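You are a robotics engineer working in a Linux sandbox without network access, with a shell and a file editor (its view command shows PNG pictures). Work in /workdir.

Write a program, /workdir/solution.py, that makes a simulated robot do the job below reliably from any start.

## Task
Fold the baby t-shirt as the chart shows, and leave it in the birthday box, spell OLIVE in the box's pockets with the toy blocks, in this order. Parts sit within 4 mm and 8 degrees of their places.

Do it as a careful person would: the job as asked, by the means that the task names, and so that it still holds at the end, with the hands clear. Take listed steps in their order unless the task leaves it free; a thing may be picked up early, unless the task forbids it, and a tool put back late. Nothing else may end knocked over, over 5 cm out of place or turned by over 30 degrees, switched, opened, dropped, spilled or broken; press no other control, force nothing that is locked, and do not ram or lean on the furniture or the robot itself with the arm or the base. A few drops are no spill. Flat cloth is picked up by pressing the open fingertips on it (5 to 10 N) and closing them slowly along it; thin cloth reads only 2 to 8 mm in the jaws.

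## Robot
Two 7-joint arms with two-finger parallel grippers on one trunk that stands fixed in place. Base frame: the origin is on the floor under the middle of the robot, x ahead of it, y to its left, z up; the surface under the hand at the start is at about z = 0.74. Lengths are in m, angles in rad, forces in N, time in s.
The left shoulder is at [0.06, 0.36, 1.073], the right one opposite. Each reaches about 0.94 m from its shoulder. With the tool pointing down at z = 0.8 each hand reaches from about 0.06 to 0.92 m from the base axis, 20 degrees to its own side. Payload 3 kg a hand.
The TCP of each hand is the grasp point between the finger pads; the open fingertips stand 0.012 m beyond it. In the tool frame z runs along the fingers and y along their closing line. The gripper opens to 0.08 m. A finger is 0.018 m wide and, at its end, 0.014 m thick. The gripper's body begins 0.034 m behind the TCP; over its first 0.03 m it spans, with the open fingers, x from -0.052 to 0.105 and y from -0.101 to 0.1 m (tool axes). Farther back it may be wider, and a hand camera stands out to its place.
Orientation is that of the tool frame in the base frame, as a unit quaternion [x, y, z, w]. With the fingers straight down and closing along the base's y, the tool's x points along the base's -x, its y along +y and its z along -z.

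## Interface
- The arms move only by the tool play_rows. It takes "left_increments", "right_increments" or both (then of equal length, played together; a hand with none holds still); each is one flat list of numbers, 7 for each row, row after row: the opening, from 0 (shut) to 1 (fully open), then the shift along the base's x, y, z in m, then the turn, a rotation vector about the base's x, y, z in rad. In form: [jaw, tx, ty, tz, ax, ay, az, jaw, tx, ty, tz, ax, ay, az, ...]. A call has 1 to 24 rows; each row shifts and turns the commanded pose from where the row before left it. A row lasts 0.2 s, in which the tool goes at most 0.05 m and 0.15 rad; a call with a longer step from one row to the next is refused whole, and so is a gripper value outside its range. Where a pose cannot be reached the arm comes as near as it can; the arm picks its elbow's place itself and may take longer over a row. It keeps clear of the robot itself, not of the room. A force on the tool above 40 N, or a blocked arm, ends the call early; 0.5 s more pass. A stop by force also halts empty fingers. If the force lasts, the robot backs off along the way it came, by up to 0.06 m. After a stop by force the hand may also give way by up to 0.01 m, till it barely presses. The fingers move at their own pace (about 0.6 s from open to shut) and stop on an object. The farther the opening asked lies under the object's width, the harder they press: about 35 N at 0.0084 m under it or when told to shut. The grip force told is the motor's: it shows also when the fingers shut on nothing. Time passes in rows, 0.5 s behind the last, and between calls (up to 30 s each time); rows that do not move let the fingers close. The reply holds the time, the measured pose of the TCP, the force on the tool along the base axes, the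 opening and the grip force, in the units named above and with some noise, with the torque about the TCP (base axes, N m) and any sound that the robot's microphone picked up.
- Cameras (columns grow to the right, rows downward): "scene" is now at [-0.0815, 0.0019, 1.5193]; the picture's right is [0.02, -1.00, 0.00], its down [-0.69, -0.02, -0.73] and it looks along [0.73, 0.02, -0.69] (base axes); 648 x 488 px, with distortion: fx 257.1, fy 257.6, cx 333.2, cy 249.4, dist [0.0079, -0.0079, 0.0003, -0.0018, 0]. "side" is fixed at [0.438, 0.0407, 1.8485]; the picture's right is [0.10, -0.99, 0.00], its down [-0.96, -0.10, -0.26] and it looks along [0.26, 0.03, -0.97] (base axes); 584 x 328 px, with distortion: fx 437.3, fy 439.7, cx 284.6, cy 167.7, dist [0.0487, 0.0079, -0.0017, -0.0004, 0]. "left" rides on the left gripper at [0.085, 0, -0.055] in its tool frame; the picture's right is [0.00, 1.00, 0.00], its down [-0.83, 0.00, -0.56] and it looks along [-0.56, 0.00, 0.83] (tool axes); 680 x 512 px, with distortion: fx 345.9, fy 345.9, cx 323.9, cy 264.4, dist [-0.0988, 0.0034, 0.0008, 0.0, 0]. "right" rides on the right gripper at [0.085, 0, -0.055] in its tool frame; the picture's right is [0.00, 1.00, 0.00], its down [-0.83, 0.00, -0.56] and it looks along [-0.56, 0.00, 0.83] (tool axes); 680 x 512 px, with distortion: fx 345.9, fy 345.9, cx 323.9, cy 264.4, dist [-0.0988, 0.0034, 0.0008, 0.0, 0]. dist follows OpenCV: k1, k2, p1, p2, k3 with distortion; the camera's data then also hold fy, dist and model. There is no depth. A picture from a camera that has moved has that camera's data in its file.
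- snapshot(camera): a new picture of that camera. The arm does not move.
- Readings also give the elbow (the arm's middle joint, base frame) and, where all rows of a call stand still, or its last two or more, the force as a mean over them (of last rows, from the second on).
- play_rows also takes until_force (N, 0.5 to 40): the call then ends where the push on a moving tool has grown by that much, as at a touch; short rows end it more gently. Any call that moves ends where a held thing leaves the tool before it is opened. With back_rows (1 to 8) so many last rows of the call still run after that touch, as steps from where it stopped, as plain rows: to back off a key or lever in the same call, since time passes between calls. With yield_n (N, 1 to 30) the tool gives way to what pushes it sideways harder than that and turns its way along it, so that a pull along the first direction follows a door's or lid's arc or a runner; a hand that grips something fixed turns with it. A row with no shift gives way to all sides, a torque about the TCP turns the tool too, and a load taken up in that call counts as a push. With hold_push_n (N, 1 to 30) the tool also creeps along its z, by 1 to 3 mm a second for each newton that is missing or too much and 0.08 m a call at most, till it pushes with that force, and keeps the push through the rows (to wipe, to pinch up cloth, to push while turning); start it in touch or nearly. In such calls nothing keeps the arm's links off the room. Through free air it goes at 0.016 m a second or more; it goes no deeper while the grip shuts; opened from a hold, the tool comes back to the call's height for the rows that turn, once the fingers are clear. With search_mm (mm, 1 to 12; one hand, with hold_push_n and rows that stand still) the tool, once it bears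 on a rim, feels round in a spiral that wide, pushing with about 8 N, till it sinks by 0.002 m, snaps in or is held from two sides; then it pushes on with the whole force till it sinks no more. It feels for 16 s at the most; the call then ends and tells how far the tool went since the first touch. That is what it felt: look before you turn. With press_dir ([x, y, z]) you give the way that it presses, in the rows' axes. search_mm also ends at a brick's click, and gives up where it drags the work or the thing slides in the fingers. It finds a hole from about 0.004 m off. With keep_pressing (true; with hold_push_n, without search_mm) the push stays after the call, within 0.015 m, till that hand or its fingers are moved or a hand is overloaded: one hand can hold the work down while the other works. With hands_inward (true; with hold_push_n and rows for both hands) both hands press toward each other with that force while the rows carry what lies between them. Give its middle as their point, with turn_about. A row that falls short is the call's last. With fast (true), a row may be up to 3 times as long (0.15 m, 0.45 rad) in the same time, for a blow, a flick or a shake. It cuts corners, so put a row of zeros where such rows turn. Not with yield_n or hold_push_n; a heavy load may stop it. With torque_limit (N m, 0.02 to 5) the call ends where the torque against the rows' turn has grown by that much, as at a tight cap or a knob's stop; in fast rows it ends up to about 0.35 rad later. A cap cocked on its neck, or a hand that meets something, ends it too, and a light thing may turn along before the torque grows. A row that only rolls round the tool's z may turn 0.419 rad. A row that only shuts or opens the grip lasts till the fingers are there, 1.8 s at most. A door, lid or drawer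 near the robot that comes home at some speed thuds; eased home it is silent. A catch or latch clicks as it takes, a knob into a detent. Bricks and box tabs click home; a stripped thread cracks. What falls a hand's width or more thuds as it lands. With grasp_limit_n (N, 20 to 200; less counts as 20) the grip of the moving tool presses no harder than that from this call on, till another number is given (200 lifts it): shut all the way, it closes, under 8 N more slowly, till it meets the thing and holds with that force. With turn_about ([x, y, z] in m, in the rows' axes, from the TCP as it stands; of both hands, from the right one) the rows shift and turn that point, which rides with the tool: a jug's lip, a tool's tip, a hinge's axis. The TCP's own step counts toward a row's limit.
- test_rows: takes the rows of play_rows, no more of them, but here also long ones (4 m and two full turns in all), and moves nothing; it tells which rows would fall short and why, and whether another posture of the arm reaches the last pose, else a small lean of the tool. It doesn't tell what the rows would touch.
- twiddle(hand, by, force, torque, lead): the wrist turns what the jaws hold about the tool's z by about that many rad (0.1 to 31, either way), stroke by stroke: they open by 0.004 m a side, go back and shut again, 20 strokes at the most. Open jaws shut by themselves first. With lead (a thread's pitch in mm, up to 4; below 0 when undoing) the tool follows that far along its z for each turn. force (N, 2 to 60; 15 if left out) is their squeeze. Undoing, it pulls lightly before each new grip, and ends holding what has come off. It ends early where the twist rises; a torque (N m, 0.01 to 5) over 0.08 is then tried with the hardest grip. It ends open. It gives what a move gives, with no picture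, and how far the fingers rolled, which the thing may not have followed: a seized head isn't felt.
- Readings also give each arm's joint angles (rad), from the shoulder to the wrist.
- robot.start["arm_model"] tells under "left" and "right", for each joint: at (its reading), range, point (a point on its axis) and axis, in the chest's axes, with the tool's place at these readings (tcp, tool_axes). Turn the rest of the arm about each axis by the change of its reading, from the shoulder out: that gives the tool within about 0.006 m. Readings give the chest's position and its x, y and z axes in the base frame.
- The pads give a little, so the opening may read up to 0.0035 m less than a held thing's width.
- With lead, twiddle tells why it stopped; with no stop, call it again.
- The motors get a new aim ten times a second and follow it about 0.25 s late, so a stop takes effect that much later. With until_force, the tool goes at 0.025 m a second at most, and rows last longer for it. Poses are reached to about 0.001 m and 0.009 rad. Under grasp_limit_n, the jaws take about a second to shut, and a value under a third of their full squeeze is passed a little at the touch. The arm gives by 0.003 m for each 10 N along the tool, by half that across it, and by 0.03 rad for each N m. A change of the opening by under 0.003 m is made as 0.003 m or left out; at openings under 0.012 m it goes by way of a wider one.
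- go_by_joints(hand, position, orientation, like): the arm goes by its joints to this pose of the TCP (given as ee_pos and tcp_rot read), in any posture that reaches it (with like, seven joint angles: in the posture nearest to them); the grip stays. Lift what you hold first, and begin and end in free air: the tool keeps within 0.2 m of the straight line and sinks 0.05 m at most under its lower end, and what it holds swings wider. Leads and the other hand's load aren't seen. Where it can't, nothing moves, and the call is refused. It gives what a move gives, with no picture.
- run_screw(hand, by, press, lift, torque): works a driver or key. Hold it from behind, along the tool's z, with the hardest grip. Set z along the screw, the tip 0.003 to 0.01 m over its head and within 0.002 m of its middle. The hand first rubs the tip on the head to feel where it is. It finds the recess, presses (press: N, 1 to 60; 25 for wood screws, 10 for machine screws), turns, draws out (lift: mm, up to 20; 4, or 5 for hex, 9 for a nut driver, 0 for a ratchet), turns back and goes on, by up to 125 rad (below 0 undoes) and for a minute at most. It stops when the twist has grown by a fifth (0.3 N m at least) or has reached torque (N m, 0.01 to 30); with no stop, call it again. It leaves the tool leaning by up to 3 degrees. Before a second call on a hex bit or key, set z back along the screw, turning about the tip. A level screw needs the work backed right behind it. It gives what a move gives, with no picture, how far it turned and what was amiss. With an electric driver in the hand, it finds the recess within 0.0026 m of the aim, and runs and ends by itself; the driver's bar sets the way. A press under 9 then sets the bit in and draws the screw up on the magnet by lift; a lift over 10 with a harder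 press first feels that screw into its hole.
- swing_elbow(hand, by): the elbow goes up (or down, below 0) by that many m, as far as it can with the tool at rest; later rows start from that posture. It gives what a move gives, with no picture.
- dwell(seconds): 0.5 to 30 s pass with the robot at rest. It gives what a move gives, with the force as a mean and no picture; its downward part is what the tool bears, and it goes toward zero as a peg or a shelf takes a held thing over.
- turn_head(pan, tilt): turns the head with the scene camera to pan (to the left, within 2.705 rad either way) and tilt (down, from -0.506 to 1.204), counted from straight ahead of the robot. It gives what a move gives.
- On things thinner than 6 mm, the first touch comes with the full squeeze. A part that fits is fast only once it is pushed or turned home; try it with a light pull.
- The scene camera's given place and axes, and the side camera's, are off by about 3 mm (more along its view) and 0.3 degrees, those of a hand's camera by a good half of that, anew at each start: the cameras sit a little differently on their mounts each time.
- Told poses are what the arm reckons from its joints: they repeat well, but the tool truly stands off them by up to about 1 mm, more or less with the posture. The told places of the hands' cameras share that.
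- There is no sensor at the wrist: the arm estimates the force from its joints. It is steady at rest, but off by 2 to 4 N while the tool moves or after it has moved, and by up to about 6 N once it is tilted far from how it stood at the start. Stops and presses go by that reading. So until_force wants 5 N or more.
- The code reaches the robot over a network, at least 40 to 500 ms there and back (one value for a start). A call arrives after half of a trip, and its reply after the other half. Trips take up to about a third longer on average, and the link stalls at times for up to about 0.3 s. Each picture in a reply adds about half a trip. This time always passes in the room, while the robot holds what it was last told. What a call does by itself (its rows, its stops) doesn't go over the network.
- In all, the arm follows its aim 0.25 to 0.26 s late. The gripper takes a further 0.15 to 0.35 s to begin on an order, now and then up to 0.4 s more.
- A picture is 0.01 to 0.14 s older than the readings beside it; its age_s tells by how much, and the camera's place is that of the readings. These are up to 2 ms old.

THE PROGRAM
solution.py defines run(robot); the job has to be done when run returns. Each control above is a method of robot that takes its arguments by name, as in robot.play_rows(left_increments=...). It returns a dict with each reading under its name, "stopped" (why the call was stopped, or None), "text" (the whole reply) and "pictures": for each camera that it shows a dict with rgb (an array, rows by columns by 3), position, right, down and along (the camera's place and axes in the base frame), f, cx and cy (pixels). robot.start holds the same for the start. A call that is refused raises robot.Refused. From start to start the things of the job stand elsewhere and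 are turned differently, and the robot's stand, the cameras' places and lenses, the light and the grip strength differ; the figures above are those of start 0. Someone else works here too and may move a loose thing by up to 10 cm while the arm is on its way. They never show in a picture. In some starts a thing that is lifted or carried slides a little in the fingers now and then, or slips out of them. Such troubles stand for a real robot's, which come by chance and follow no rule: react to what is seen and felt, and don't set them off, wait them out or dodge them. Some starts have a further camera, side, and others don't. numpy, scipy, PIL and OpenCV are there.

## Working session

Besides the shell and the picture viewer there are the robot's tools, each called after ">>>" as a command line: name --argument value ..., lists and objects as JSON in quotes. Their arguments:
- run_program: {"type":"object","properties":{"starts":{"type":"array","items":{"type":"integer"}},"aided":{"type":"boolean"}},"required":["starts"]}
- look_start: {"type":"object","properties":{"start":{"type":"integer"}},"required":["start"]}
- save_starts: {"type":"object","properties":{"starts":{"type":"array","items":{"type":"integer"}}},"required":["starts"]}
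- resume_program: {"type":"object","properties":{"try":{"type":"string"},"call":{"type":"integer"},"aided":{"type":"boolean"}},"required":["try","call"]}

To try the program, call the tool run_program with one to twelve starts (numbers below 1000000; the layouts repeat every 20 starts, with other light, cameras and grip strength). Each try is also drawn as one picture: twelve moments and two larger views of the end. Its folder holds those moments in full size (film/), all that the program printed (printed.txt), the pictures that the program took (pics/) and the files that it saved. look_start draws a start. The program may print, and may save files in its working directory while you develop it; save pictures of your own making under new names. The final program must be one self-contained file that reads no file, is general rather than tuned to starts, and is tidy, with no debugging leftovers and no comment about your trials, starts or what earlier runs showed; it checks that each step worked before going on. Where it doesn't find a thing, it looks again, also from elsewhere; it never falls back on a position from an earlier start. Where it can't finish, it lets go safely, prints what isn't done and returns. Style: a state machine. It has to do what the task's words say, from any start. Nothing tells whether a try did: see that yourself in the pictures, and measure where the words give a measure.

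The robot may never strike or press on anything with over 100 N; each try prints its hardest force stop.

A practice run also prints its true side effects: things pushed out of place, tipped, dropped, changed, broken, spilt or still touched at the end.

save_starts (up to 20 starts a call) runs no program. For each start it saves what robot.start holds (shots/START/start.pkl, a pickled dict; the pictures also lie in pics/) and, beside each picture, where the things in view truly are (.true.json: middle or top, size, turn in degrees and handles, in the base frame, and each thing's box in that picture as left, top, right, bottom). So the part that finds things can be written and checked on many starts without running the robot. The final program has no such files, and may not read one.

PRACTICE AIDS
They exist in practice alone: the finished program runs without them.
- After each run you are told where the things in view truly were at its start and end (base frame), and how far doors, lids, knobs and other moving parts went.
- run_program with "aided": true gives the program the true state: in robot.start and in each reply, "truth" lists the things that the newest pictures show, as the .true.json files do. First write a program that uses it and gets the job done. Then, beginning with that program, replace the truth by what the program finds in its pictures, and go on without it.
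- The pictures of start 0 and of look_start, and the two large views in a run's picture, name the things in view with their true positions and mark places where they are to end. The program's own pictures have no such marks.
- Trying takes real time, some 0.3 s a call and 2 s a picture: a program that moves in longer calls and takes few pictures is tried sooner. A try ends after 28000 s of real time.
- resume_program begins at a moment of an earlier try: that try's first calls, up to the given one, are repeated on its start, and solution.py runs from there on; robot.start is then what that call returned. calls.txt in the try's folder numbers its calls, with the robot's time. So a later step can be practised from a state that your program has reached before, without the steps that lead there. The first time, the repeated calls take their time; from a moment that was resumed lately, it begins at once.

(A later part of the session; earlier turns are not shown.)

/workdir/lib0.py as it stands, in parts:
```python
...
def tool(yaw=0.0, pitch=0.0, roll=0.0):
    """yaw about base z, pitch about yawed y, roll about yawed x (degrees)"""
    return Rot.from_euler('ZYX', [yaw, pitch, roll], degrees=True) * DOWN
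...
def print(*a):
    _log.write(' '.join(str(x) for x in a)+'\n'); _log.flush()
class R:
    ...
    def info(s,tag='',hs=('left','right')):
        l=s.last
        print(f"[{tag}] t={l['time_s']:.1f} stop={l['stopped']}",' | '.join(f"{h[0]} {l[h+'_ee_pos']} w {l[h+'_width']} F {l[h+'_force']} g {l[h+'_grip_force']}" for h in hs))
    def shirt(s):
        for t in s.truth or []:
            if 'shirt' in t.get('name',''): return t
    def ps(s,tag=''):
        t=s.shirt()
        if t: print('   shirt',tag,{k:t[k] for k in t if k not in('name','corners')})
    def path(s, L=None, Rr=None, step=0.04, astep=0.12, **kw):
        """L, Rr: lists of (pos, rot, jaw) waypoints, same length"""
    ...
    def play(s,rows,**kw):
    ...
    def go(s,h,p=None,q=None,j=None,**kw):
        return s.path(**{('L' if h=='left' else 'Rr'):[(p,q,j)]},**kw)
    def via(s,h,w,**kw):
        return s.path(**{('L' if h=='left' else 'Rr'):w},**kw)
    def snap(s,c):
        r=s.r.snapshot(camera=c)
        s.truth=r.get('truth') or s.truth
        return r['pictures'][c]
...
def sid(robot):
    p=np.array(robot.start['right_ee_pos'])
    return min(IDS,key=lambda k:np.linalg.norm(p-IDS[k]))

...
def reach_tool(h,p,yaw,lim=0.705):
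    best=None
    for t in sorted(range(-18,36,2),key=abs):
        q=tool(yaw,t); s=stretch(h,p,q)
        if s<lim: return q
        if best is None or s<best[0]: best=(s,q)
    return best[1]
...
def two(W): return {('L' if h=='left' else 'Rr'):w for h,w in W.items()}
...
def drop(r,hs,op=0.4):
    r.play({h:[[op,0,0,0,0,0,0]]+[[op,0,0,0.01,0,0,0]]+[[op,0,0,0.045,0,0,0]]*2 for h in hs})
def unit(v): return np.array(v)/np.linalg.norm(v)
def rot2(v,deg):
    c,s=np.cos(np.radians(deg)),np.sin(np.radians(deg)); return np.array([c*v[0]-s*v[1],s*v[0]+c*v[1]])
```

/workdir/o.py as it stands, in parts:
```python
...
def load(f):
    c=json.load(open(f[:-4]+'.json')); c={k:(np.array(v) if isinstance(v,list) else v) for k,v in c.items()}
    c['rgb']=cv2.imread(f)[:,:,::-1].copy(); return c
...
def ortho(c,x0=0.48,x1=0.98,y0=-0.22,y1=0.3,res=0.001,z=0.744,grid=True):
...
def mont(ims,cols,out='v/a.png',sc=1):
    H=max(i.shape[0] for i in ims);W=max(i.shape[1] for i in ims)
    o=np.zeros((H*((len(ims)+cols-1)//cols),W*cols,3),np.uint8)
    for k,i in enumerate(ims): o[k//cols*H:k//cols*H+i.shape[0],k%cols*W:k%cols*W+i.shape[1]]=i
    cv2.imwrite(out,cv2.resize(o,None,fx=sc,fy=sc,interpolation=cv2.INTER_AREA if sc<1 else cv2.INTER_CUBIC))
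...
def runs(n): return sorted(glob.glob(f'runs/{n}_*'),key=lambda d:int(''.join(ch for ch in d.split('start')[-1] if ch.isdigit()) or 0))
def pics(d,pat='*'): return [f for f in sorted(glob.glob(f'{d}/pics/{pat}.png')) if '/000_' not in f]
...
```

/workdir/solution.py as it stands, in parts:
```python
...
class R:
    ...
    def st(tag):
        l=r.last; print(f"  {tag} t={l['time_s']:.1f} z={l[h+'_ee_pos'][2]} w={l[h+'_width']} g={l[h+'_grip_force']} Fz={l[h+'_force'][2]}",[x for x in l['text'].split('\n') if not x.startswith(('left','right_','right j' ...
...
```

View /workdir/v/a.png

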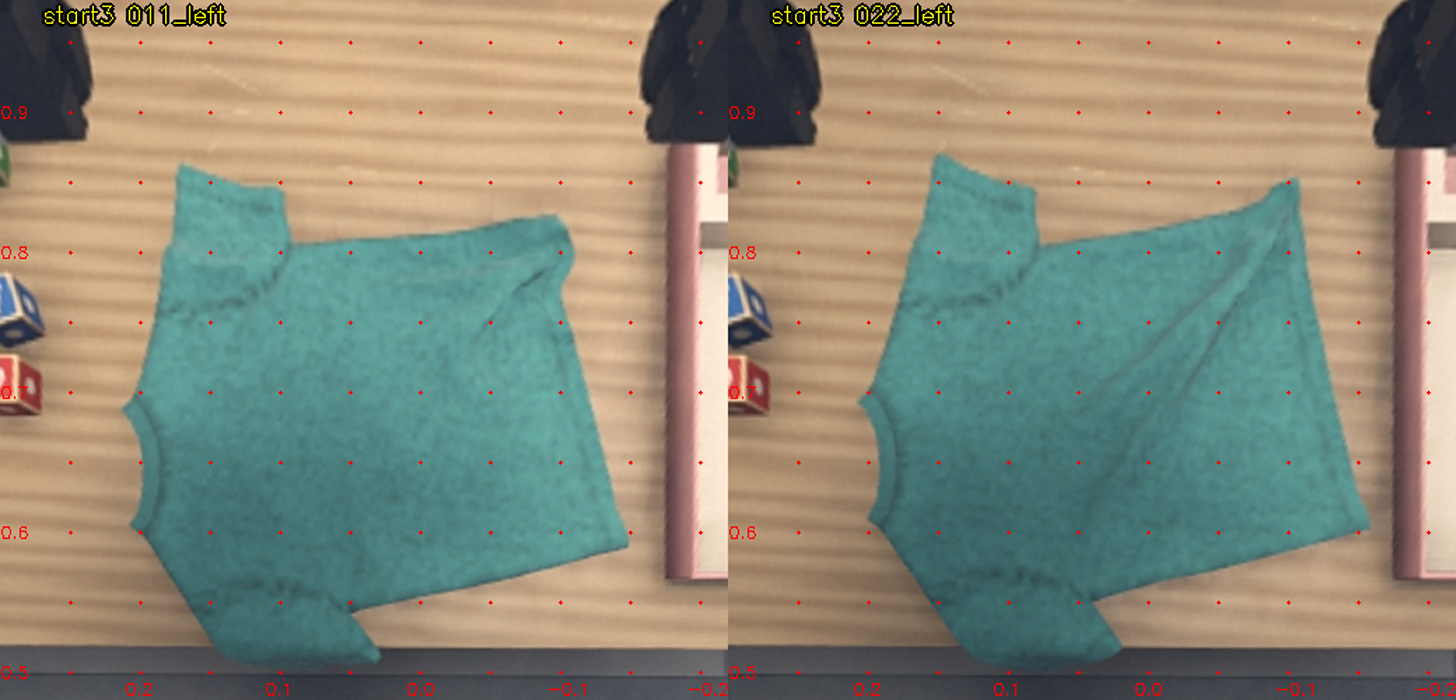

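View /workdir/start0/pics/000_scene.png

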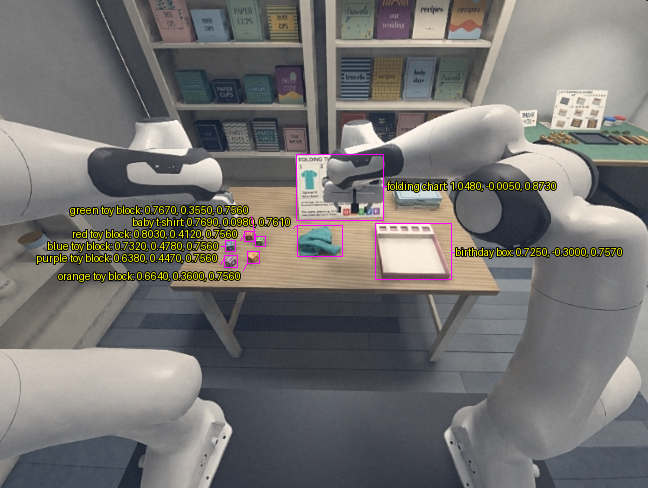

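```bash
cd /workdir; cut -c1-200 runs/007_start0/log.txt; cut -c1-200 runs/007_start3/log.txt; cut -c1-150 runs/007_start1/log.txt | head -30; python3 -c "
import pickle;st=pickle.load(open('shots/0/start.pkl','rb'));print(st['arm_model'])"
```

```text
  down t=3.3 z=0.7568 w=0.0242 g=0.1 Fz=1.0 []
  shut t=9.3 z=0.7557 w=0.0061 g=3.7 Fz=5.9 []
  dwell t=10.6 z=0.7557 w=0.0061 g=4.0 Fz=5.9 []
  dwell t=11.9 z=0.7557 w=0.0061 g=4.2 Fz=5.9 []
  dwell t=13.1 z=0.7557 w=0.0061 g=4.0 Fz=5.9 []
  lift t=14.6 z=0.7565 w=0.004 g=35.1 Fz=1.6 []
  dwell t=15.9 z=0.7565 w=0.004 g=35.4 Fz=1.5 []
  again t=16.9 z=0.7565 w=0.004 g=35.2 Fz=1.5 []
  again200 t=17.8 z=0.7565 w=0.004 g=34.6 Fz=1.5 []
  reopen t=19.4 z=0.7568 w=0.004 g=35.1 Fz=1.3 []
  down t=3.2 z=0.757 w=0.0236 g=0.2 Fz=4.6 []
  shut moving t=9.6 z=0.756 w=0.0057 g=5.0 Fz=7.0 []
  dwell t=10.7 z=0.756 w=0.0057 g=4.8 Fz=7.0 []
  dwell t=12.0 z=0.756 w=0.0057 g=5.0 Fz=7.0 []
  dwell t=13.2 z=0.756 w=0.0057 g=5.0 Fz=7.0 []
  lift t=14.1 z=0.7581 w=0.0053 g=5.0 Fz=2.4 []
  dwell t=15.2 z=0.7585 w=0.0053 g=4.1 Fz=2.4 []
  reopen t=17.4 z=0.7585 w=0.0042 g=17.7 Fz=2.3 []
bare push 3
  down t=3.3 z=0.7547 w=0.0237 g=0.1 Fz=1.0 []
  shut t=5.0 z=0.7536 w=0.0 g=30.8 Fz=1.0 []
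  dwell t=6.3 z=0.7536 w=0.0 g=30.9 Fz=1.0 []
  dwell t=7.7 z=0.7536 w=0.0 g=31.3 Fz=1.1 []
bare push 3
  down t=9.3 z=0.7553 w=0.0239 g=0.1 Fz=0.4 []
  shut t=10.7 z=0.7543 w=0.0 g=31.3 Fz=0.5 []
  dwell t=12.0 z=0.7543 w=0.0 g=30.6 Fz=0.5 []
  dwell t=13.3 z=0.7543 w=0.0 g=30.3 Fz=0.4 []
bare push 6
  down t=14.9 z=0.7549 w=0.0239 g=0.1 Fz=0.1 []
  shut t=16.5 z=0.7522 w=0.0 g=30.6 Fz=2.5 []
  dwell t=17.8 z=0.7522 w=0.0 g=31.0 Fz=2.6 []
  dwell t=19.2 z=0.7522 w=0.0 g=31.6 Fz=2.7 []
bare push 6
  down t=20.8 z=0.754 w=0.0239 g=0.1 Fz=0.8 []
STOP stopped in row 2 (right hand): the force on the tool passed its limit at 40 N (the reading
  shut t=22.3 z=0.7538 w=0.0099 g=0.0 Fz=0.4 ['stops so far: 1, the hardest at 40 N', 'stopped in row 2 (right hand): the force on the tool passed its
  dwell t=23.7 z=0.7538 w=0.0101 g=0.4 Fz=0.7 ['stops so far: 1, the hardest at 40 N']
  dwell t=25.1 z=0.7538 w=0.0101 g=0.3 Fz=0.6 ['stops so far: 1, the hardest at 40 N']
bare push 10
  down t=26.6 z=0.7552 w=0.0241 g=0.0 Fz=0.6 ['stops so far: 1, the hardest at 40 N']
  shut t=28.3 z=0.7522 w=0.0 g=30.5 Fz=2.9 ['stops so far: 1, the hardest at 40 N']
  dwell t=29.6 z=0.7522 w=0.0 g=30.0 Fz=3.4 ['stops so far: 1, the hardest at 40 N']
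  dwell t=30.9 z=0.7522 w=0.0 g=29.9 Fz=3.4 ['stops so far: 1, the hardest at 40 N']
bare push 10
  down t=32.5 z=0.7542 w=0.0239 g=0.1 Fz=1.7 ['stops so far: 1, the hardest at 40 N']
STOP stopped in row 2 (right hand): the force on the tool passed its limit at 40 N (the reading
  shut t=34.1 z=0.7541 w=0.0099 g=0.0 Fz=2.0 ['stops so far: 2, the hardest at 40 N', 'stopped in row 2 (right hand): the force on the tool passed its
{'left': {'at': [0.01117, -0.44838, -0.03438, 2.52008, -0.0171, 1.06936, -0.01134], 'range': [[-2.86234, 2.86234], [-1.72788, 1.72788], [-2.86234, 2.86234], [0.10472, 3.03687], [-2.86234, 2.86234], [-0.57596, 3.12414], [-3.64774, 2.07694]], 'point': [[0.06, 0.36, 0.0], [0.06, 0.36, 0.0], [-0.077, 0.3615, 0.2848], [-0.0026, 0.3635, 0.3205], [0.3737, 0.3693, 0.2084], [0.3737, 0.3693, 0.2084], [0.4618, 0.3704, 0.1014]], 'axis': [[0.0, 0.0, -1.0], [0.0111, 0.9999, 0.0], [0.4334, -0.0048, -0.9012], [-0.0198, 0.9997, -0.0149], [-0.877, -0.0102, 0.4804], [-0.0116, 0.9999, 0.0001], [-0.0004, -0.0001, 1.0]], 'slides': [False, False, False, False, False, False, False], 'tcp': [0.4618, 0.3704, 0.0014], 'tool_axes': [[-1.0, -0.0002, -0.0004], [-0.0002, 1.0, 0.0001], [0.0004, 0.0001, -1.0]]}, 'right': {'at': [0.40945, 0.44488, 0.08936, 1.61757, -0.04328, 1.08176, 0.51016], 'range': [[-2.86234, 2.86234], [-1.72788, 1.72788], [-2.86234, 2.86234], [0.10472, 3.03687], [-2.86234, 2.86234], [-0.57596, 3.12414], [-3.64774, 2.07694]], 'point': [[0.06, -0.36, 0.0], [0.06, -0.36, 0.0], [0.1848, -0.3059, 0.2852], [0.2499, -0.2696, 0.2499], [0.5811, -0.0882, 0.142], [0.5811, -0.0882, 0.142], [0.6578, -0.0452, 0.0349]], 'axis': [[0.0, 0.0, 1.0], [-0.3981, 0.9173, 0.0], [0.3948, 0.1713, 0.9026], [-0.4704, 0.8816, 0.0384], [0.7699, 0.4312, -0.4703], [-0.4886, 0.8725, 0.0002],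 [-0.0007, -0.0001, -1.0]], 'slides': [False, False, False, False, False, False, False], 'tcp': [0.6578, -0.0452, -0.0651], 'tool_axes': [[-1.0, -0.0002, 0.0007], [-0.0002, 1.0, -0.0001], [-0.0007, -0.0001, -1.0]]}}
```

```bash
cd /workdir; cat > t1.py <<'E'
import o,glob,numpy as np,cv2
ims=[]
for d in o.runs('006'):
    f=o.pics(d,'*left')[-1]; c=o.load(f)
    im=o.ortho(c,grid=False,x0=0.44,y0=-0.25,y1=0.4).astype(np.float32); im=cv2.GaussianBlur(im,(0,0),1)
    b,g,r=im[...,0],im[...,1],im[...,2]; s=r+g+b+20
    a=(g-r)/s; e=(b-g)/s
    def at(x,y): i,j=int((0.98-x)*1000),int((0.4-y)*1000); return f'{a[i-3:i+3,j-3:j+3].mean():.3f},{e[i-3:i+3,j-3:j+3].mean():.3f},{s[i,j]:.0f}'
    print(d,'shirt',at(0.68,0.05),'wood',at(0.92,0.0),'floor',at(0.47,-0.1),'box',at(0.7,-0.22))
    ims.append(np.clip(np.dstack([e*600+128,a*600+128,a*0+128]),0,255).astype(np.uint8))
o.mont(ims,4,sc=0.55)
E
python3 t1.py
```

```text
runs/006_start0 shirt 0.154,0.008,408 wood -0.049,-0.058,568 floor 0.023,0.038,307 box -0.000,-0.018,770
runs/006_start1 shirt 0.167,0.022,386 wood -0.016,-0.033,442 floor 0.037,0.050,268 box -0.000,-0.018,731
runs/006_start2 shirt 0.161,0.022,329 wood -0.044,-0.054,463 floor 0.032,0.048,249 box -0.013,-0.025,706
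runs/006_start3 shirt 0.145,-0.002,342 wood -0.065,-0.068,502 floor 0.011,0.026,242 box -0.028,-0.030,690
runs/006_start4 shirt 0.166,0.037,345 wood -0.025,-0.042,495 floor 0.044,0.060,266 box 0.008,-0.009,713
runs/006_start5 shirt 0.163,0.027,319 wood -0.039,-0.047,415 floor 0.036,0.048,259 box -0.008,-0.020,677
runs/006_start6 shirt 0.157,0.002,351 wood -0.019,-0.033,399 floor 0.025,0.031,260 box -0.011,-0.027,701
runs/006_start7 shirt 0.167,0.024,323 wood -0.034,-0.051,451 floor 0.040,0.053,223 box -0.002,-0.019,670
runs/006_start8 shirt -0.023,-0.028,497 wood -0.032,-0.046,519 floor 0.040,0.057,246 box -0.002,-0.014,735
runs/006_start10 shirt 0.154,0.017,240 wood -0.050,-0.060,423 floor 0.025,0.037,240 box -0.017,-0.031,652
runs/006_start11 shirt 0.166,0.027,366 wood -0.032,-0.050,541 floor 0.037,0.050,281 box -0.000,-0.013,773
runs/006_start12 shirt 0.137,0.029,303 wood -0.047,-0.051,482 floor 0.024,0.050,266 box -0.012,-0.022,709
```

View /workdir/v/a.png

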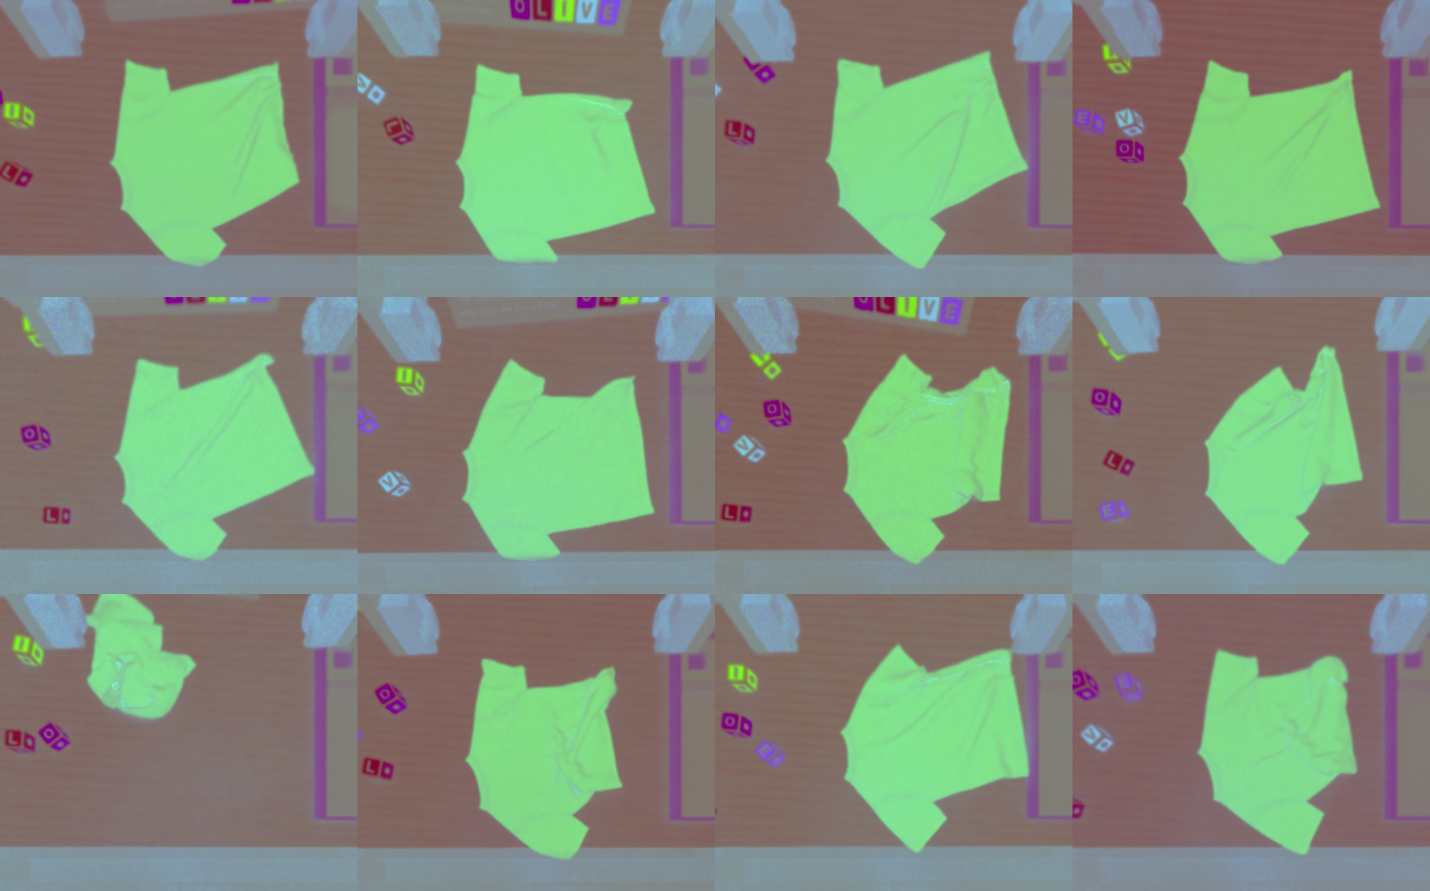

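```bash
cd /workdir; cat > lib1.py <<'E'

def project(c,P):
    d=P-np.array(c['position']); z=np.maximum(d@np.array(c['along']),1e-3); x=d@np.array(c['right'])/z; y=d@np.array(c['down'])/z
    k1,k2,p1,p2,k3=c.get('dist',[0]*5); r2=np.minimum(x*x+y*y,2.5); g=1+k1*r2+k2*r2*r2
    return np.stack([c['cx']+c['f']*(x*g+2*p1*x*y+p2*(r2+2*x*x)),c['cy']+c.get('fy',c['f'])*(y*g+p1*(r2+2*y*y)+2*p2*x*y)],-1)
def outline(c,z=0.746,x0=0.44,x1=0.93,y0=-0.5,y1=0.4,res=0.001):
    X,Y=np.meshgrid(np.arange(x1,x0,-res),np.arange(y1,y0,-res),indexing='ij')
    uv=project(c,np.stack([X,Y,np.full_like(X,z)],-1)).astype(np.float32)
    im=cv2.GaussianBlur(cv2.remap(c['rgb'],uv[...,0],uv[...,1],cv2.INTER_LINEAR).astype(np.float32),(0,0),1)
    r,g,b=im[...,0],im[...,1],im[...,2]; s=r+g+b+20
    m=(((g-r)/s>0.07)&(np.abs(b-g)/s<0.065)).astype(np.uint8)
    m=cv2.morphologyEx(m,cv2.MORPH_OPEN,np.ones((3,3)))
    cs,_=cv2.findContours(m,cv2.RETR_EXTERNAL,cv2.CHAIN_APPROX_NONE)
    k=max(cs,key=cv2.contourArea)[:,0,:]
    return np.stack([x1-k[:,1]*res,y1-k[:,0]*res],-1)
def look(r,h='left',at=(0.63,0.05,1.08)):
    r.path(L=[(at,tool(0,12),0.35)],Rr=[([0.55,-0.33,0.95],tool(90),0.35)],step=0.05,astep=0.15)
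    c=r.snap(h); r.ps(); return outline(c)
def ext(P,d): return P[np.argmax(P@np.array(d))]
def az(v): return np.degrees(np.arctan2(v[1],v[0]))
def pinch(r,W,op=0.3,f=4,z=0.7565,firm=False,z0=0.81):
    r.path(**two({h:[([*W[h][0],z0],W[h][1],op),([*W[h][0],z+0.012],),([*W[h][0],z],)] for h in W}),step=0.05,astep=0.15); r.info('down',W)
    r.play({h:[[op]+[0]*6,[0]*7] for h in W},hold_push_n=f); r.info('shut',W)
    if firm and min(r.last[h+'_grip_force'] for h in W)<12:
        r.play({h:[[0,0,0,0.004,0,0,0],[0.15 if r.last[h+'_grip_force']<12 else 0,0,0,0,0,0,0],[0]*7] for h in W}); r.info('firm',W)
def spread(r,d=0.07,sep=0.28,firm=False):
    A=np.array([0.690,0.157]);H=(0.738,0.008)
    r.path(L=[([0.66,0.2,0.88],tool(-90,-10),0.3)],Rr=[([0.68,-0.05,0.88],tool(90,-10),0.3)],step=0.05,astep=0.15)
    pinch(r,{'right':(H,tool(90,-10)),'left':(A,tool(-90,-10))},firm=firm,z0=0.82)
    yl=0.185; yr=yl-sep; QL,QR=tool(-90),tool(90)
    r.path(L=[([0.66,0.17,0.9],QL),([0.56,yl,1.06+d],),([0.45,yl,1.03+d],)],Rr=[([0.66,-0.06,0.9],QR),([0.56,yr,1.06],),([0.45,yr,1.03],)],step=0.05,astep=0.15); r.info('up')
    r.path(L=[([0.45,yl,0.80+d],),([0.47+d,yl,0.785],),([0.82,yl,0.775],),([0.845,yl,0.762],tool(-90,-10))],
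           Rr=[([0.45,yr,0.80],),([0.47,yr,0.785],),([0.82-d,yr,0.775],),([0.845-d,yr,0.762],)],step=0.05); r.info('laid')
    drop(r,('left','right'))
def hq(h,n,p,lean=0):
    """closing along n, camera outward, lean (deg) of the wrist toward +n"""
    y=az(n); y=(y+90)%180-90
    yaw=y+(-90 if h=='left' else 90)
    q=reach_tool(h,p,yaw)
    return Rot.from_rotvec(np.radians(lean)*np.array([-n[1],n[0],0]))*q
def fold(r,G,n,c=0.1,lean=0,zend=0.768,N=8,step=0.03,op=0.3):
    """G: {hand:(grasp,target)}; n outward"""
    pinch(r,{h:(G[h][0],hq(h,n,[*G[h][0],0.76])) for h in G},op=op)
    W={h:[] for h in G}
    for i in range(1,N+1):
        t=np.pi*i/N
        for h,(p,g) in G.items():
            m=(p+g)/2; e=(p-g)/2; d=np.linalg.norm(e); k=1-c*np.sin(t)
            P=[*(m+e*k*np.cos(t)),0.7565+(zend-0.7565)*i/N+d*k*np.sin(t)]
            W[h].append((P,hq(h,n,P,-lean*i/N)))
    r.path(**two(W),step=step); r.info('folded',G)
    r.play({h:[[0.25,0,0,0,0,0,0]]+[[0.25,*(-0.004*n),0.008,0,0,0]]+[[0.25,0,0,0.04,0,0,0]]*2 for h in G})
def edge_line(P,n,lo=0.1,hi=0.9):
    """line through the outline's side that faces n; returns point, outward normal"""
    for it in range(2):
        t=np.array([-n[1],n[0]]); s=P@t; a,b=s.min(),s.max(); pts=[]
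        for x in np.linspace(a+lo*(b-a),a+hi*(b-a),25):
            Q=P[np.abs(s-x)<0.002]; pts.append(ext(Q,n))
        pts=np.array(pts); k=np.polyfit(pts@t,pts@n,1); n=unit(n-k[0]*t)
    return pts.mean(0),n
E
cat lib0.py lib1.py > solution.py; cat >> solution.py <<'E'
V={0:dict(),1:dict(c=0.3),2:dict(lean=22),3:dict(tidy=0),4:dict(seq='SH'),5:dict(seq='HS'),6:dict(sl=0.012,s4='press'),8:dict(hu=0.035),
   10:dict(tidy=0,lean=22,c=0.2,s4='press'),11:dict(lean=22,c=0.0,hu=0.035),12:dict(tidy=0,seq='SH',lean=22),13:dict(c=0.2,sl=0.05,firm=True,w=0.07)}
def run(robot):
    r=R(robot); k=sid(robot); t0=time.time()
    o=dict(c=0.1,lean=0,tidy=1,seq='',sl=0.03,hu=0.014,s4='pinch',firm=False,w=0.078); o.update(V[k]); print('exp',k,o)
    spread(r,firm=o['firm'])
    P=look(r)
    t=r.shirt(); h1,h2=np.array(t['own_corners'][0][:2]),np.array(t['own_corners'][1][:2]); nk=np.array(t['neck'][:2])
    u=rot2(unit(nk-h2),19.2); v=rot2(u,-90)
    if o['tidy']:
        goal=h2+0.238*v; p=h1+0.008*u-0.004*v; g=goal+0.008*u-0.004*v
        r.path(L=[([0.6,0.3,1.0],tool(-45))],Rr=[([*p,0.85],hq('right',v,[*p,0.85]))],step=0.05,astep=0.15)
        pinch(r,{'right':(p,hq('right',v,[*p,0.76]))},op=0.25)
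        r.via('right',[([*p,0.81],),([*(p+g)/2,0.79],),([*g,0.765],hq('right',v,[*g,0.77]))],step=0.04); r.info('pulled',['right'])
        drop(r,['right'])
        P=look(r)
        t=r.shirt(); h1,h2=np.array(t['own_corners'][0][:2]),np.array(t['own_corners'][1][:2]); nk=np.array(t['neck'][:2])
        u=rot2(unit(nk-h2),19.2); v=rot2(u,-90)
    def side(P,n,m,hem,ideal):
        Q=P[(P-nk)@u>-0.2]
        up=ext(Q,n+0.5*u); lo=ext(Q,n-0.5*u); print('sleeve',up,lo,'hem',hem)
        if np.linalg.norm(up-lo)<0.04: lo=up-0.07*u-0.03*n
        e=unit(lo-up); nn=rot2(e,90); nn=nn*np.sign(nn@n)
        s=up+o['sl']*e-0.008*nn
        mir=lambda p:p-2*((p-m)@n)*n
        off=o['hu']*u-0.008*n
        G={'left':(s,mir(s)),'right':(hem+off,mir(ideal+off))}; print('G',G)
        if not o['seq']:
            r.path(**two({h:[([*G[h][0],0.86],hq(h,n,[*G[h][0],0.86]))] for h in G}),step=0.05,astep=0.15)
            fold(r,G,n,c=o['c'],lean=o['lean'])
        else:
            for ch in o['seq']:
                h={'S':'left','H':'right'}[ch]
                r.go(h,[*G[h][0],0.86],hq(h,n,[*G[h][0],0.86]),step=0.05,astep=0.15)
                fold(r,{h:G[h]},n,c=o['c'],lean=o['lean'])
                r.snap('scene')
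    side(P,v,nk+o['w']*v,h1,h2+0.24*v)
    P=look(r)
    m,v=edge_line(P,v); u=rot2(v,90); print('edge',m,v)
    s=P@u; a,b=s.min(),s.max(); on=lambda x:m+(x-m@u)*u
    W={'left':on(b-0.08)-0.012*v,'right':on(a+0.05)-0.012*v}
    sh=0.53-min(np.array(t['neck'][:2])[0]-0.2,P[:,0].min()); sh=min(sh,0.085); print('shift',sh)
    if o['s4']=='press': W={h:p-0.008*v for h,p in W.items()}
    r.path(**two({h:[([*W[h],0.86],hq(h,v,[*W[h],0.86]))] for h in W}),step=0.05,astep=0.15)
    if o['s4']=='pinch':
        pinch(r,{h:(W[h],hq(h,v,[*W[h],0.76])) for h in W},op=0.35,z=0.76)
        r.path(**two({h:[([*W[h],0.764],),([*(W[h]+[sh,0]),0.764],hq(h,v,[*(W[h]+[sh,0]),0.764]))] for h in W}),step=0.02); r.info('shifted')
    else:
        r.path(**two({h:[([*W[h],0.775],None,0.1),([*W[h],0.762],)] for h in W})); r.info('down')
        r.play({h:[[0.1]+[0]*6]*2+[[0.1,sh/6,0,0,0,0,0]]*6 for h in W},hold_push_n=4); r.info('shifted')
    drop(r,['left','right'],0.3)
    P=look(r)
    m,v=edge_line(P,v); u=rot2(v,90); print('edge',m,v)
    t=r.shirt(); h2=np.array(t['own_corners'][1][:2]); nk=np.array(t['neck'][:2])
    side(P,-v,m-0.153*v,h2,h2)
    look(r)
    print('real',time.time()-t0)
E
python3 -c "import ast;ast.parse(open('solution.py').read())"
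```

```text
(no output)
```

>>> run_program --starts '[0,1,2,3,4,5,6,8,10,11,12,13]' --aided true

```text
start 0: the program ran to its end; ended at 97 s after 36 calls; force stops 0; side effects: none; picture: runs/008_start0/film.png
truly, at the start (base frame, m): birthday box top [0.69, -0.3, 0.744], turned -90.0 degrees; baby t-shirt middle [0.769, 0.098, 0.761], its own corners (two of the hem, then the upper outer ends) [[0.739, 0.003, 0.742], [0.78, 0.033, 0.762], [0.884, 0.055, 0.743], [0.702, 0.172, 0.741]], the middle of its top edge [0.86, 0.1, 0.748], 27% lying open; red toy block middle [0.803, 0.412, 0.756], turned -82.0 degrees; orange toy block middle [0.664, 0.36, 0.756], turned -122.0 degrees; green toy block middle [0.767, 0.355, 0.756], turned -94.0 degrees; blue toy block middle [0.732, 0.478, 0.756], turned -71.0 degrees; purple toy block middle [0.638, 0.447, 0.756], turned -115.0 degrees; birthday box middle [0.725, -0.3, 0.757], turned -90.0 degrees; folding chart middle [1.048, -0.005, 0.873], turned -86.0 degrees
truly, at the end (base frame, m): birthday box top [0.69, -0.3, 0.744], turned -90.0 degrees; baby t-shirt middle [0.663, 0.06, 0.747], its own corners (two of the hem, then the upper outer ends) [[0.81, -0.053, 0.752], [0.714, -0.097, 0.76], [0.502, 0.061, 0.704], [0.63, 0.145, 0.761]], the middle of its top edge [0.632, 0.208, 0.742], 64% lying open; red toy block middle [0.803, 0.412, 0.756], turned -82.0 degrees; orange toy block middle [0.664, 0.36, 0.756], turned -122.0 degrees; green toy block middle [0.767, 0.355, 0.756], turned -94.0 degrees; blue toy block middle [0.732, 0.478, 0.756], turned -71.0 degrees; purple toy block middle [0.638, 0.447, 0.756], turned -115.0 degrees; birthday box middle [0.725, -0.3,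 0.757], turned -90.0 degrees

start 1: the program ran to its end; ended at 97 s after 36 calls; force stops 0; side effects: none; picture: runs/008_start1/film.png
truly, at the start (base frame, m): birthday box top [0.69, -0.3, 0.744], turned -90.0 degrees; baby t-shirt middle [0.769, 0.097, 0.761], its own corners (two of the hem, then the upper outer ends) [[0.739, 0.002, 0.742], [0.781, 0.033, 0.762], [0.884, 0.055, 0.743], [0.702, 0.171, 0.741]], the middle of its top edge [0.86, 0.099, 0.748], 27% lying open; red toy block middle [0.809, 0.44, 0.756], turned -116.0 degrees; orange toy block middle [0.739, 0.314, 0.756], turned -159.0 degrees; green toy block middle [0.874, 0.474, 0.756], turned -92.0 degrees; blue toy block middle [0.812, 0.368, 0.756], turned -36.0 degrees; purple toy block middle [0.615, 0.444, 0.756], turned -104.0 degrees; birthday box middle [0.725, -0.3, 0.757], turned -90.0 degrees
truly, at the end (base frame, m): birthday box top [0.69, -0.3, 0.744], turned -90.0 degrees; baby t-shirt middle [0.726, 0.054, 0.748], its own corners (two of the hem, then the upper outer ends) [[0.801, -0.103, 0.747], [0.72, -0.117, 0.753], [0.756, 0.143, 0.765], [0.684, 0.146, 0.75]], the middle of its top edge [0.718, 0.201, 0.742], 52% lying open; red toy block middle [0.809, 0.44, 0.756], turned -116.0 degrees; orange toy block middle [0.739, 0.314, 0.756], turned -159.0 degrees; green toy block middle [0.874, 0.474, 0.756], turned -92.0 degrees; blue toy block middle [0.812, 0.368, 0.756], turned -36.0 degrees; purple toy block middle [0.615, 0.444, 0.756], turned -104.0 degrees; birthday box middle [0.725, -0.3, 0.757], turned -90.0 degrees

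start 2: the program ran to its end; ended at 82 s after 36 calls; force stops 0; side effects: none; picture: runs/008_start2/film.png
truly, at the start (base frame, m): birthday box top [0.69, -0.3, 0.744], turned -90.0 degrees; baby t-shirt middle [0.769, 0.097, 0.761], its own corners (two of the hem, then the upper outer ends) [[0.739, 0.002, 0.742], [0.781, 0.033, 0.762], [0.884, 0.055, 0.743], [0.702, 0.171, 0.741]], the middle of its top edge [0.86, 0.099, 0.748], 27% lying open; red toy block middle [0.852, 0.311, 0.756], turned -55.0 degrees; orange toy block middle [0.735, 0.345, 0.756], turned -96.0 degrees; green toy block middle [0.903, 0.421, 0.756], turned -66.0 degrees; blue toy block middle [0.823, 0.408, 0.756], turned -44.0 degrees; purple toy block middle [0.628, 0.421, 0.756], turned -77.0 degrees; birthday box middle [0.725, -0.3, 0.757], turned -90.0 degrees
truly, at the end (base frame, m): birthday box top [0.69, -0.3, 0.744], turned -90.0 degrees; baby t-shirt middle [0.684, 0.066, 0.742], its own corners (two of the hem, then the upper outer ends) [[0.838, -0.074, 0.751], [0.6, -0.133, 0.743], [0.506, 0.108, 0.693], [0.862, 0.192, 0.747]], the middle of its top edge [0.649, 0.217, 0.742], 95% lying open; red toy block middle [0.852, 0.311, 0.756], turned -55.0 degrees; orange toy block middle [0.735, 0.345, 0.756], turned -96.0 degrees; green toy block middle [0.903, 0.421, 0.756], turned -66.0 degrees; blue toy block middle [0.823, 0.408, 0.756], turned -44.0 degrees; purple toy block middle [0.628, 0.421, 0.756], turned -77.0 degrees; birthday box middle [0.725, -0.3, 0.757], turned -90.0 degrees

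start 3: the program ran to its end; ended at 77 s after 29 calls; force stops 0; side effects: none; picture: runs/008_start3/film.png
truly, at the start (base frame, m): birthday box top [0.69, -0.3, 0.744], turned -90.0 degrees; baby t-shirt middle [0.769, 0.097, 0.761], its own corners (two of the hem, then the upper outer ends) [[0.739, 0.002, 0.742], [0.781, 0.033, 0.762], [0.884, 0.055, 0.743], [0.702, 0.171, 0.741]], the middle of its top edge [0.86, 0.099, 0.748], 27% lying open; red toy block middle [0.702, 0.294, 0.756], turned -90.0 degrees; orange toy block middle [0.568, 0.457, 0.756], turned -143.0 degrees; green toy block middle [0.865, 0.318, 0.756], turned -85.0 degrees; blue toy block middle [0.753, 0.294, 0.756], turned -72.0 degrees; purple toy block middle [0.754, 0.365, 0.756], turned -99.0 degrees
truly, at the end (base frame, m): birthday box top [0.69, -0.3, 0.744], turned -90.0 degrees; baby t-shirt middle [0.732, 0.057, 0.748], its own corners (two of the hem, then the upper outer ends) [[0.809, -0.105, 0.758], [0.736, -0.113, 0.757], [0.755, 0.144, 0.765], [0.668, 0.118, 0.754]], the middle of its top edge [0.713, 0.209, 0.742], 51% lying open; red toy block middle [0.702, 0.294, 0.756], turned -90.0 degrees; orange toy block middle [0.568, 0.457, 0.756], turned -143.0 degrees; green toy block middle [0.865, 0.318, 0.756], turned -85.0 degrees; blue toy block middle [0.753, 0.294, 0.756], turned -72.0 degrees; purple toy block middle [0.754, 0.365, 0.756], turned -99.0 degrees; birthday box middle [0.725, -0.3, 0.757], turned -90.0 degrees

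start 4: the program ran to its end; ended at 119 s after 50 calls; force stops 0; side effects: none; picture: runs/008_start4/film.png
truly, at the start (base frame, m): birthday box top [0.69, -0.3, 0.744], turned -90.0 degrees; baby t-shirt middle [0.769, 0.097, 0.761], its own corners (two of the hem, then the upper outer ends) [[0.739, 0.002, 0.742], [0.781, 0.033, 0.762], [0.884, 0.055, 0.743], [0.702, 0.171, 0.741]], the middle of its top edge [0.86, 0.099, 0.748], 27% lying open; red toy block middle [0.719, 0.331, 0.756], turned -79.0 degrees; orange toy block middle [0.581, 0.294, 0.756], turned -93.0 degrees; green toy block middle [0.908, 0.329, 0.756], turned -85.0 degrees; blue toy block middle [0.604, 0.453, 0.756], turned -32.0 degrees; purple toy block middle [0.747, 0.459, 0.756], turned -68.0 degrees; birthday box middle [0.725, -0.3, 0.757], turned -90.0 degrees
truly, at the end (base frame, m): birthday box top [0.69, -0.3, 0.744], turned -90.0 degrees; baby t-shirt middle [0.719, 0.048, 0.748], its own corners (two of the hem, then the upper outer ends) [[0.805, -0.113, 0.747], [0.626, -0.117, 0.748], [0.745, 0.124, 0.771], [0.666, 0.114, 0.757]], the middle of its top edge [0.682, 0.198, 0.742], 53% lying open; red toy block middle [0.719, 0.331, 0.756], turned -79.0 degrees; orange toy block middle [0.581, 0.294, 0.756], turned -93.0 degrees; green toy block middle [0.908, 0.329, 0.756], turned -85.0 degrees; blue toy block middle [0.604, 0.453, 0.756], turned -32.0 degrees; purple toy block middle [0.747, 0.459, 0.756], turned -68.0 degrees; birthday box middle [0.725, -0.3, 0.757], turned -90.0 degrees

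start 5: the program ran to its end; ended at 108 s after 51 calls; force stops 0; side effects: none; picture: runs/008_start5/film.png
truly, at the start (base frame, m): birthday box top [0.69, -0.3, 0.744], turned -90.0 degrees; baby t-shirt middle [0.769, 0.098, 0.761], its own corners (two of the hem, then the upper outer ends) [[0.739, 0.003, 0.742], [0.78, 0.033, 0.762], [0.884, 0.055, 0.743], [0.702, 0.172, 0.741]], the middle of its top edge [0.86, 0.1, 0.748], 27% lying open; red toy block middle [0.926, 0.3, 0.756], turned -120.0 degrees; orange toy block middle [0.6, 0.441, 0.756], turned -102.0 degrees; green toy block middle [0.824, 0.295, 0.756], turned -95.0 degrees; blue toy block middle [0.643, 0.323, 0.756], turned -51.0 degrees; purple toy block middle [0.757, 0.379, 0.756], turned -141.0 degrees; birthday box middle [0.725, -0.3, 0.757], turned -90.0 degrees
truly, at the end (base frame, m): birthday box top [0.69, -0.3, 0.744], turned -90.0 degrees; baby t-shirt middle [0.691, 0.051, 0.743], its own corners (two of the hem, then the upper outer ends) [[0.834, -0.09, 0.748], [0.653, -0.137, 0.746], [0.504, 0.064, 0.702], [0.852, 0.182, 0.748]], the middle of its top edge [0.643, 0.198, 0.742], 90% lying open; red toy block middle [0.926, 0.3, 0.756], turned -120.0 degrees; orange toy block middle [0.6, 0.441, 0.756], turned -102.0 degrees; green toy block middle [0.824, 0.295, 0.756], turned -95.0 degrees; blue toy block middle [0.643, 0.323, 0.756], turned -51.0 degrees; purple toy block middle [0.757, 0.379, 0.756], turned -141.0 degrees; birthday box middle [0.725, -0.3, 0.757], turned -90.0 degrees

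start 6: the program ran to its end; ended at 97 s after 35 calls; force stops 0; side effects: none; picture: runs/008_start6/film.png
truly, at the start (base frame, m): birthday box top [0.69, -0.3, 0.744], turned -90.0 degrees; baby t-shirt middle [0.769, 0.098, 0.761], its own corners (two of the hem, then the upper outer ends) [[0.739, 0.003, 0.742], [0.78, 0.033, 0.762], [0.884, 0.055, 0.743], [0.702, 0.172, 0.741]], the middle of its top edge [0.86, 0.1, 0.748], 27% lying open; red toy block middle [0.762, 0.28, 0.756], turned -82.0 degrees; orange toy block middle [0.587, 0.352, 0.756], turned -96.0 degrees; green toy block middle [0.85, 0.3, 0.756], turned -49.0 degrees; blue toy block middle [0.7, 0.328, 0.756], turned -46.0 degrees; purple toy block middle [0.751, 0.391, 0.756], turned -112.0 degrees; birthday box middle [0.725, -0.3, 0.757], turned -90.0 degrees
truly, at the end (base frame, m): birthday box top [0.69, -0.3, 0.744], turned -90.0 degrees; baby t-shirt middle [0.674, 0.063, 0.741], its own corners (two of the hem, then the upper outer ends) [[0.824, -0.084, 0.749], [0.59, -0.135, 0.743], [0.508, 0.101, 0.683], [0.848, 0.195, 0.747]], the middle of its top edge [0.636, 0.213, 0.742], 94% lying open; red toy block middle [0.762, 0.28, 0.756], turned -82.0 degrees; orange toy block middle [0.587, 0.352, 0.756], turned -96.0 degrees; green toy block middle [0.85, 0.3, 0.756], turned -49.0 degrees; blue toy block middle [0.7, 0.328, 0.756], turned -46.0 degrees; purple toy block middle [0.751, 0.391, 0.756], turned -112.0 degrees; birthday box middle [0.725, -0.3, 0.757], turned -90.0 degrees

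start 8: the program ran to its end; ended at 99 s after 36 calls; force stops 0; side effects: none; picture: runs/008_start8/film.png
truly, at the start (base frame, m): birthday box top [0.69, -0.3, 0.744], turned -90.0 degrees; baby t-shirt middle [0.769, 0.097, 0.761], its own corners (two of the hem, then the upper outer ends) [[0.739, 0.002, 0.742], [0.781, 0.033, 0.762], [0.884, 0.055, 0.743], [0.702, 0.171, 0.741]], the middle of its top edge [0.86, 0.099, 0.748], 27% lying open; red toy block middle [0.715, 0.296, 0.756], turned -51.0 degrees; orange toy block middle [0.708, 0.357, 0.756], turned -93.0 degrees; green toy block middle [0.867, 0.342, 0.756], turned -102.0 degrees; blue toy block middle [0.857, 0.442, 0.756], turned -43.0 degrees; purple toy block middle [0.79, 0.461, 0.756], turned -96.0 degrees; birthday box middle [0.725, -0.3, 0.757], turned -90.0 degrees
truly, at the end (base frame, m): birthday box top [0.69, -0.3, 0.744], turned -90.0 degrees; baby t-shirt middle [0.685, 0.058, 0.744], its own corners (two of the hem, then the upper outer ends) [[0.839, -0.084, 0.75], [0.617, -0.119, 0.751], [0.503, 0.066, 0.704], [0.857, 0.189, 0.746]], the middle of its top edge [0.639, 0.206, 0.742], 89% lying open; red toy block middle [0.715, 0.296, 0.756], turned -51.0 degrees; orange toy block middle [0.708, 0.357, 0.756], turned -93.0 degrees; green toy block middle [0.867, 0.342, 0.756], turned -102.0 degrees; blue toy block middle [0.857, 0.442, 0.756], turned -43.0 degrees; purple toy block middle [0.79, 0.461, 0.756], turned -96.0 degrees; birthday box middle [0.725, -0.3, 0.757], turned -90.0 degrees

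start 10: the program ran to its end; ended at 84 s after 28 calls; force stops 0; side effects: none; picture: runs/008_start10/film.png
truly, at the start (base frame, m): birthday box top [0.69, -0.3, 0.744], turned -90.0 degrees; baby t-shirt middle [0.769, 0.098, 0.761], its own corners (two of the hem, then the upper outer ends) [[0.739, 0.003, 0.742], [0.78, 0.033, 0.762], [0.884, 0.055, 0.743], [0.702, 0.172, 0.741]], the middle of its top edge [0.86, 0.1, 0.748], 27% lying open; red toy block middle [0.785, 0.329, 0.756], turned -59.0 degrees; orange toy block middle [0.661, 0.353, 0.756], turned -101.0 degrees; green toy block middle [0.944, 0.369, 0.756], turned -50.0 degrees; blue toy block middle [0.599, 0.433, 0.756], turned -4.0 degrees; purple toy block middle [0.725, 0.413, 0.756], turned -114.0 degrees
truly, at the end (base frame, m): birthday box top [0.69, -0.3, 0.744], turned -90.0 degrees; baby t-shirt middle [0.718, 0.056, 0.747], its own corners (two of the hem, then the upper outer ends) [[0.804, -0.116, 0.746], [0.733, -0.109, 0.755], [0.741, 0.145, 0.763], [0.662, 0.13, 0.752]], the middle of its top edge [0.702, 0.207, 0.742], 51% lying open; red toy block middle [0.785, 0.329, 0.756], turned -59.0 degrees; orange toy block middle [0.661, 0.353, 0.756], turned -101.0 degrees; green toy block middle [0.944, 0.369, 0.756], turned -50.0 degrees; blue toy block middle [0.599, 0.433, 0.756], turned -4.0 degrees; purple toy block middle [0.725, 0.413, 0.756], turned -114.0 degrees; birthday box middle [0.725, -0.3, 0.757], turned -90.0 degrees

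start 11: the program ran to its end; ended at 93 s after 36 calls; force stops 0; side effects: none; picture: runs/008_start11/film.png
truly, at the start (base frame, m): birthday box top [0.69, -0.3, 0.744], turned -90.0 degrees; baby t-shirt middle [0.769, 0.097, 0.761], its own corners (two of the hem, then the upper outer ends) [[0.739, 0.002, 0.742], [0.781, 0.033, 0.762], [0.884, 0.055, 0.743], [0.702, 0.171, 0.741]], the middle of its top edge [0.86, 0.099, 0.748], 27% lying open; red toy block middle [0.737, 0.351, 0.756], turned -97.0 degrees; orange toy block middle [0.587, 0.418, 0.756], turned -150.0 degrees; green toy block middle [0.819, 0.34, 0.756], turned -93.0 degrees; blue toy block middle [0.851, 0.45, 0.756], turned -69.0 degrees; purple toy block middle [0.686, 0.291, 0.756], turned -140.0 degrees; birthday box middle [0.725, -0.3, 0.757], turned -90.0 degrees
truly, at the end (base frame, m): birthday box top [0.69, -0.3, 0.744], turned -90.0 degrees; baby t-shirt middle [0.685, 0.056, 0.742], its own corners (two of the hem, then the upper outer ends) [[0.844, -0.089, 0.746], [0.593, -0.138, 0.744], [0.504, 0.105, 0.695], [0.866, 0.173, 0.747]], the middle of its top edge [0.656, 0.208, 0.742], 96% lying open; red toy block middle [0.737, 0.351, 0.756], turned -97.0 degrees; orange toy block middle [0.587, 0.418, 0.756], turned -150.0 degrees; green toy block middle [0.819, 0.34, 0.756], turned -93.0 degrees; blue toy block middle [0.851, 0.45, 0.756], turned -69.0 degrees; purple toy block middle [0.686, 0.291, 0.756], turned -140.0 degrees; birthday box middle [0.725, -0.3, 0.757], turned -90.0 degrees

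start 12: the program ran to its end; ended at 94 s after 43 calls; force stops 0; side effects: none; picture: runs/008_start12/film.png
truly, at the start (base frame, m): birthday box top [0.69, -0.3, 0.744], turned -90.0 degrees; baby t-shirt middle [0.769, 0.097, 0.761], its own corners (two of the hem, then the upper outer ends) [[0.739, 0.002, 0.742], [0.781, 0.033, 0.762], [0.884, 0.055, 0.743], [0.702, 0.171, 0.741]], the middle of its top edge [0.86, 0.099, 0.748], 27% lying open; red toy block middle [0.807, 0.37, 0.756], turned -69.0 degrees; orange toy block middle [0.592, 0.398, 0.756], turned -114.0 degrees; green toy block middle [0.919, 0.441, 0.756], turned -86.0 degrees; blue toy block middle [0.714, 0.345, 0.756], turned -47.0 degrees; purple toy block middle [0.803, 0.288, 0.756], turned -76.0 degrees; birthday box middle [0.725, -0.3, 0.757], turned -90.0 degrees
truly, at the end (base frame, m): birthday box top [0.69, -0.3, 0.744], turned -90.0 degrees; baby t-shirt middle [0.707, 0.076, 0.748], its own corners (two of the hem, then the upper outer ends) [[0.786, -0.092, 0.75], [0.592, -0.061, 0.743], [0.716, 0.149, 0.765], [0.664, 0.145, 0.754]], the middle of its top edge [0.697, 0.224, 0.742], 54% lying open; red toy block middle [0.807, 0.37, 0.756], turned -69.0 degrees; orange toy block middle [0.592, 0.398, 0.756], turned -114.0 degrees; green toy block middle [0.919, 0.441, 0.756], turned -86.0 degrees; blue toy block middle [0.714, 0.345, 0.756], turned -47.0 degrees; purple toy block middle [0.803, 0.288, 0.756], turned -76.0 degrees; birthday box middle [0.725, -0.3, 0.757], turned -90.0 degrees

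start 13: the program ran to its end; ended at 92 s after 36 calls; force stops 0; side effects: none; picture: runs/008_start13/film.png
truly, at the start (base frame, m): birthday box top [0.69, -0.3, 0.744], turned -90.0 degrees; baby t-shirt middle [0.769, 0.098, 0.761], its own corners (two of the hem, then the upper outer ends) [[0.739, 0.003, 0.742], [0.78, 0.033, 0.762], [0.884, 0.055, 0.743], [0.702, 0.172, 0.741]], the middle of its top edge [0.86, 0.1, 0.748], 27% lying open; red toy block middle [0.89, 0.35, 0.756], turned -94.0 degrees; orange toy block middle [0.586, 0.448, 0.756], turned -112.0 degrees; green toy block middle [0.813, 0.473, 0.756], turned -34.0 degrees; blue toy block middle [0.794, 0.352, 0.756], turned -23.0 degrees; purple toy block middle [0.638, 0.319, 0.756], turned -67.0 degrees
truly, at the end (base frame, m): birthday box top [0.69, -0.3, 0.744], turned -90.0 degrees; baby t-shirt middle [0.681, 0.04, 0.742], its own corners (two of the hem, then the upper outer ends) [[0.853, -0.085, 0.744], [0.627, -0.163, 0.751], [0.509, 0.057, 0.687], [0.847, 0.179, 0.746]], the middle of its top edge [0.63, 0.188, 0.742], 93% lying open; red toy block middle [0.89, 0.35, 0.756], turned -94.0 degrees; orange toy block middle [0.586, 0.448, 0.756], turned -112.0 degrees; green toy block middle [0.813, 0.473, 0.756], turned -34.0 degrees; blue toy block middle [0.794, 0.352, 0.756], turned -23.0 degrees; purple toy block middle [0.638, 0.319, 0.756], turned -67.0 degrees; birthday box middle [0.725, -0.3, 0.757], turned -90.0 degrees
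```

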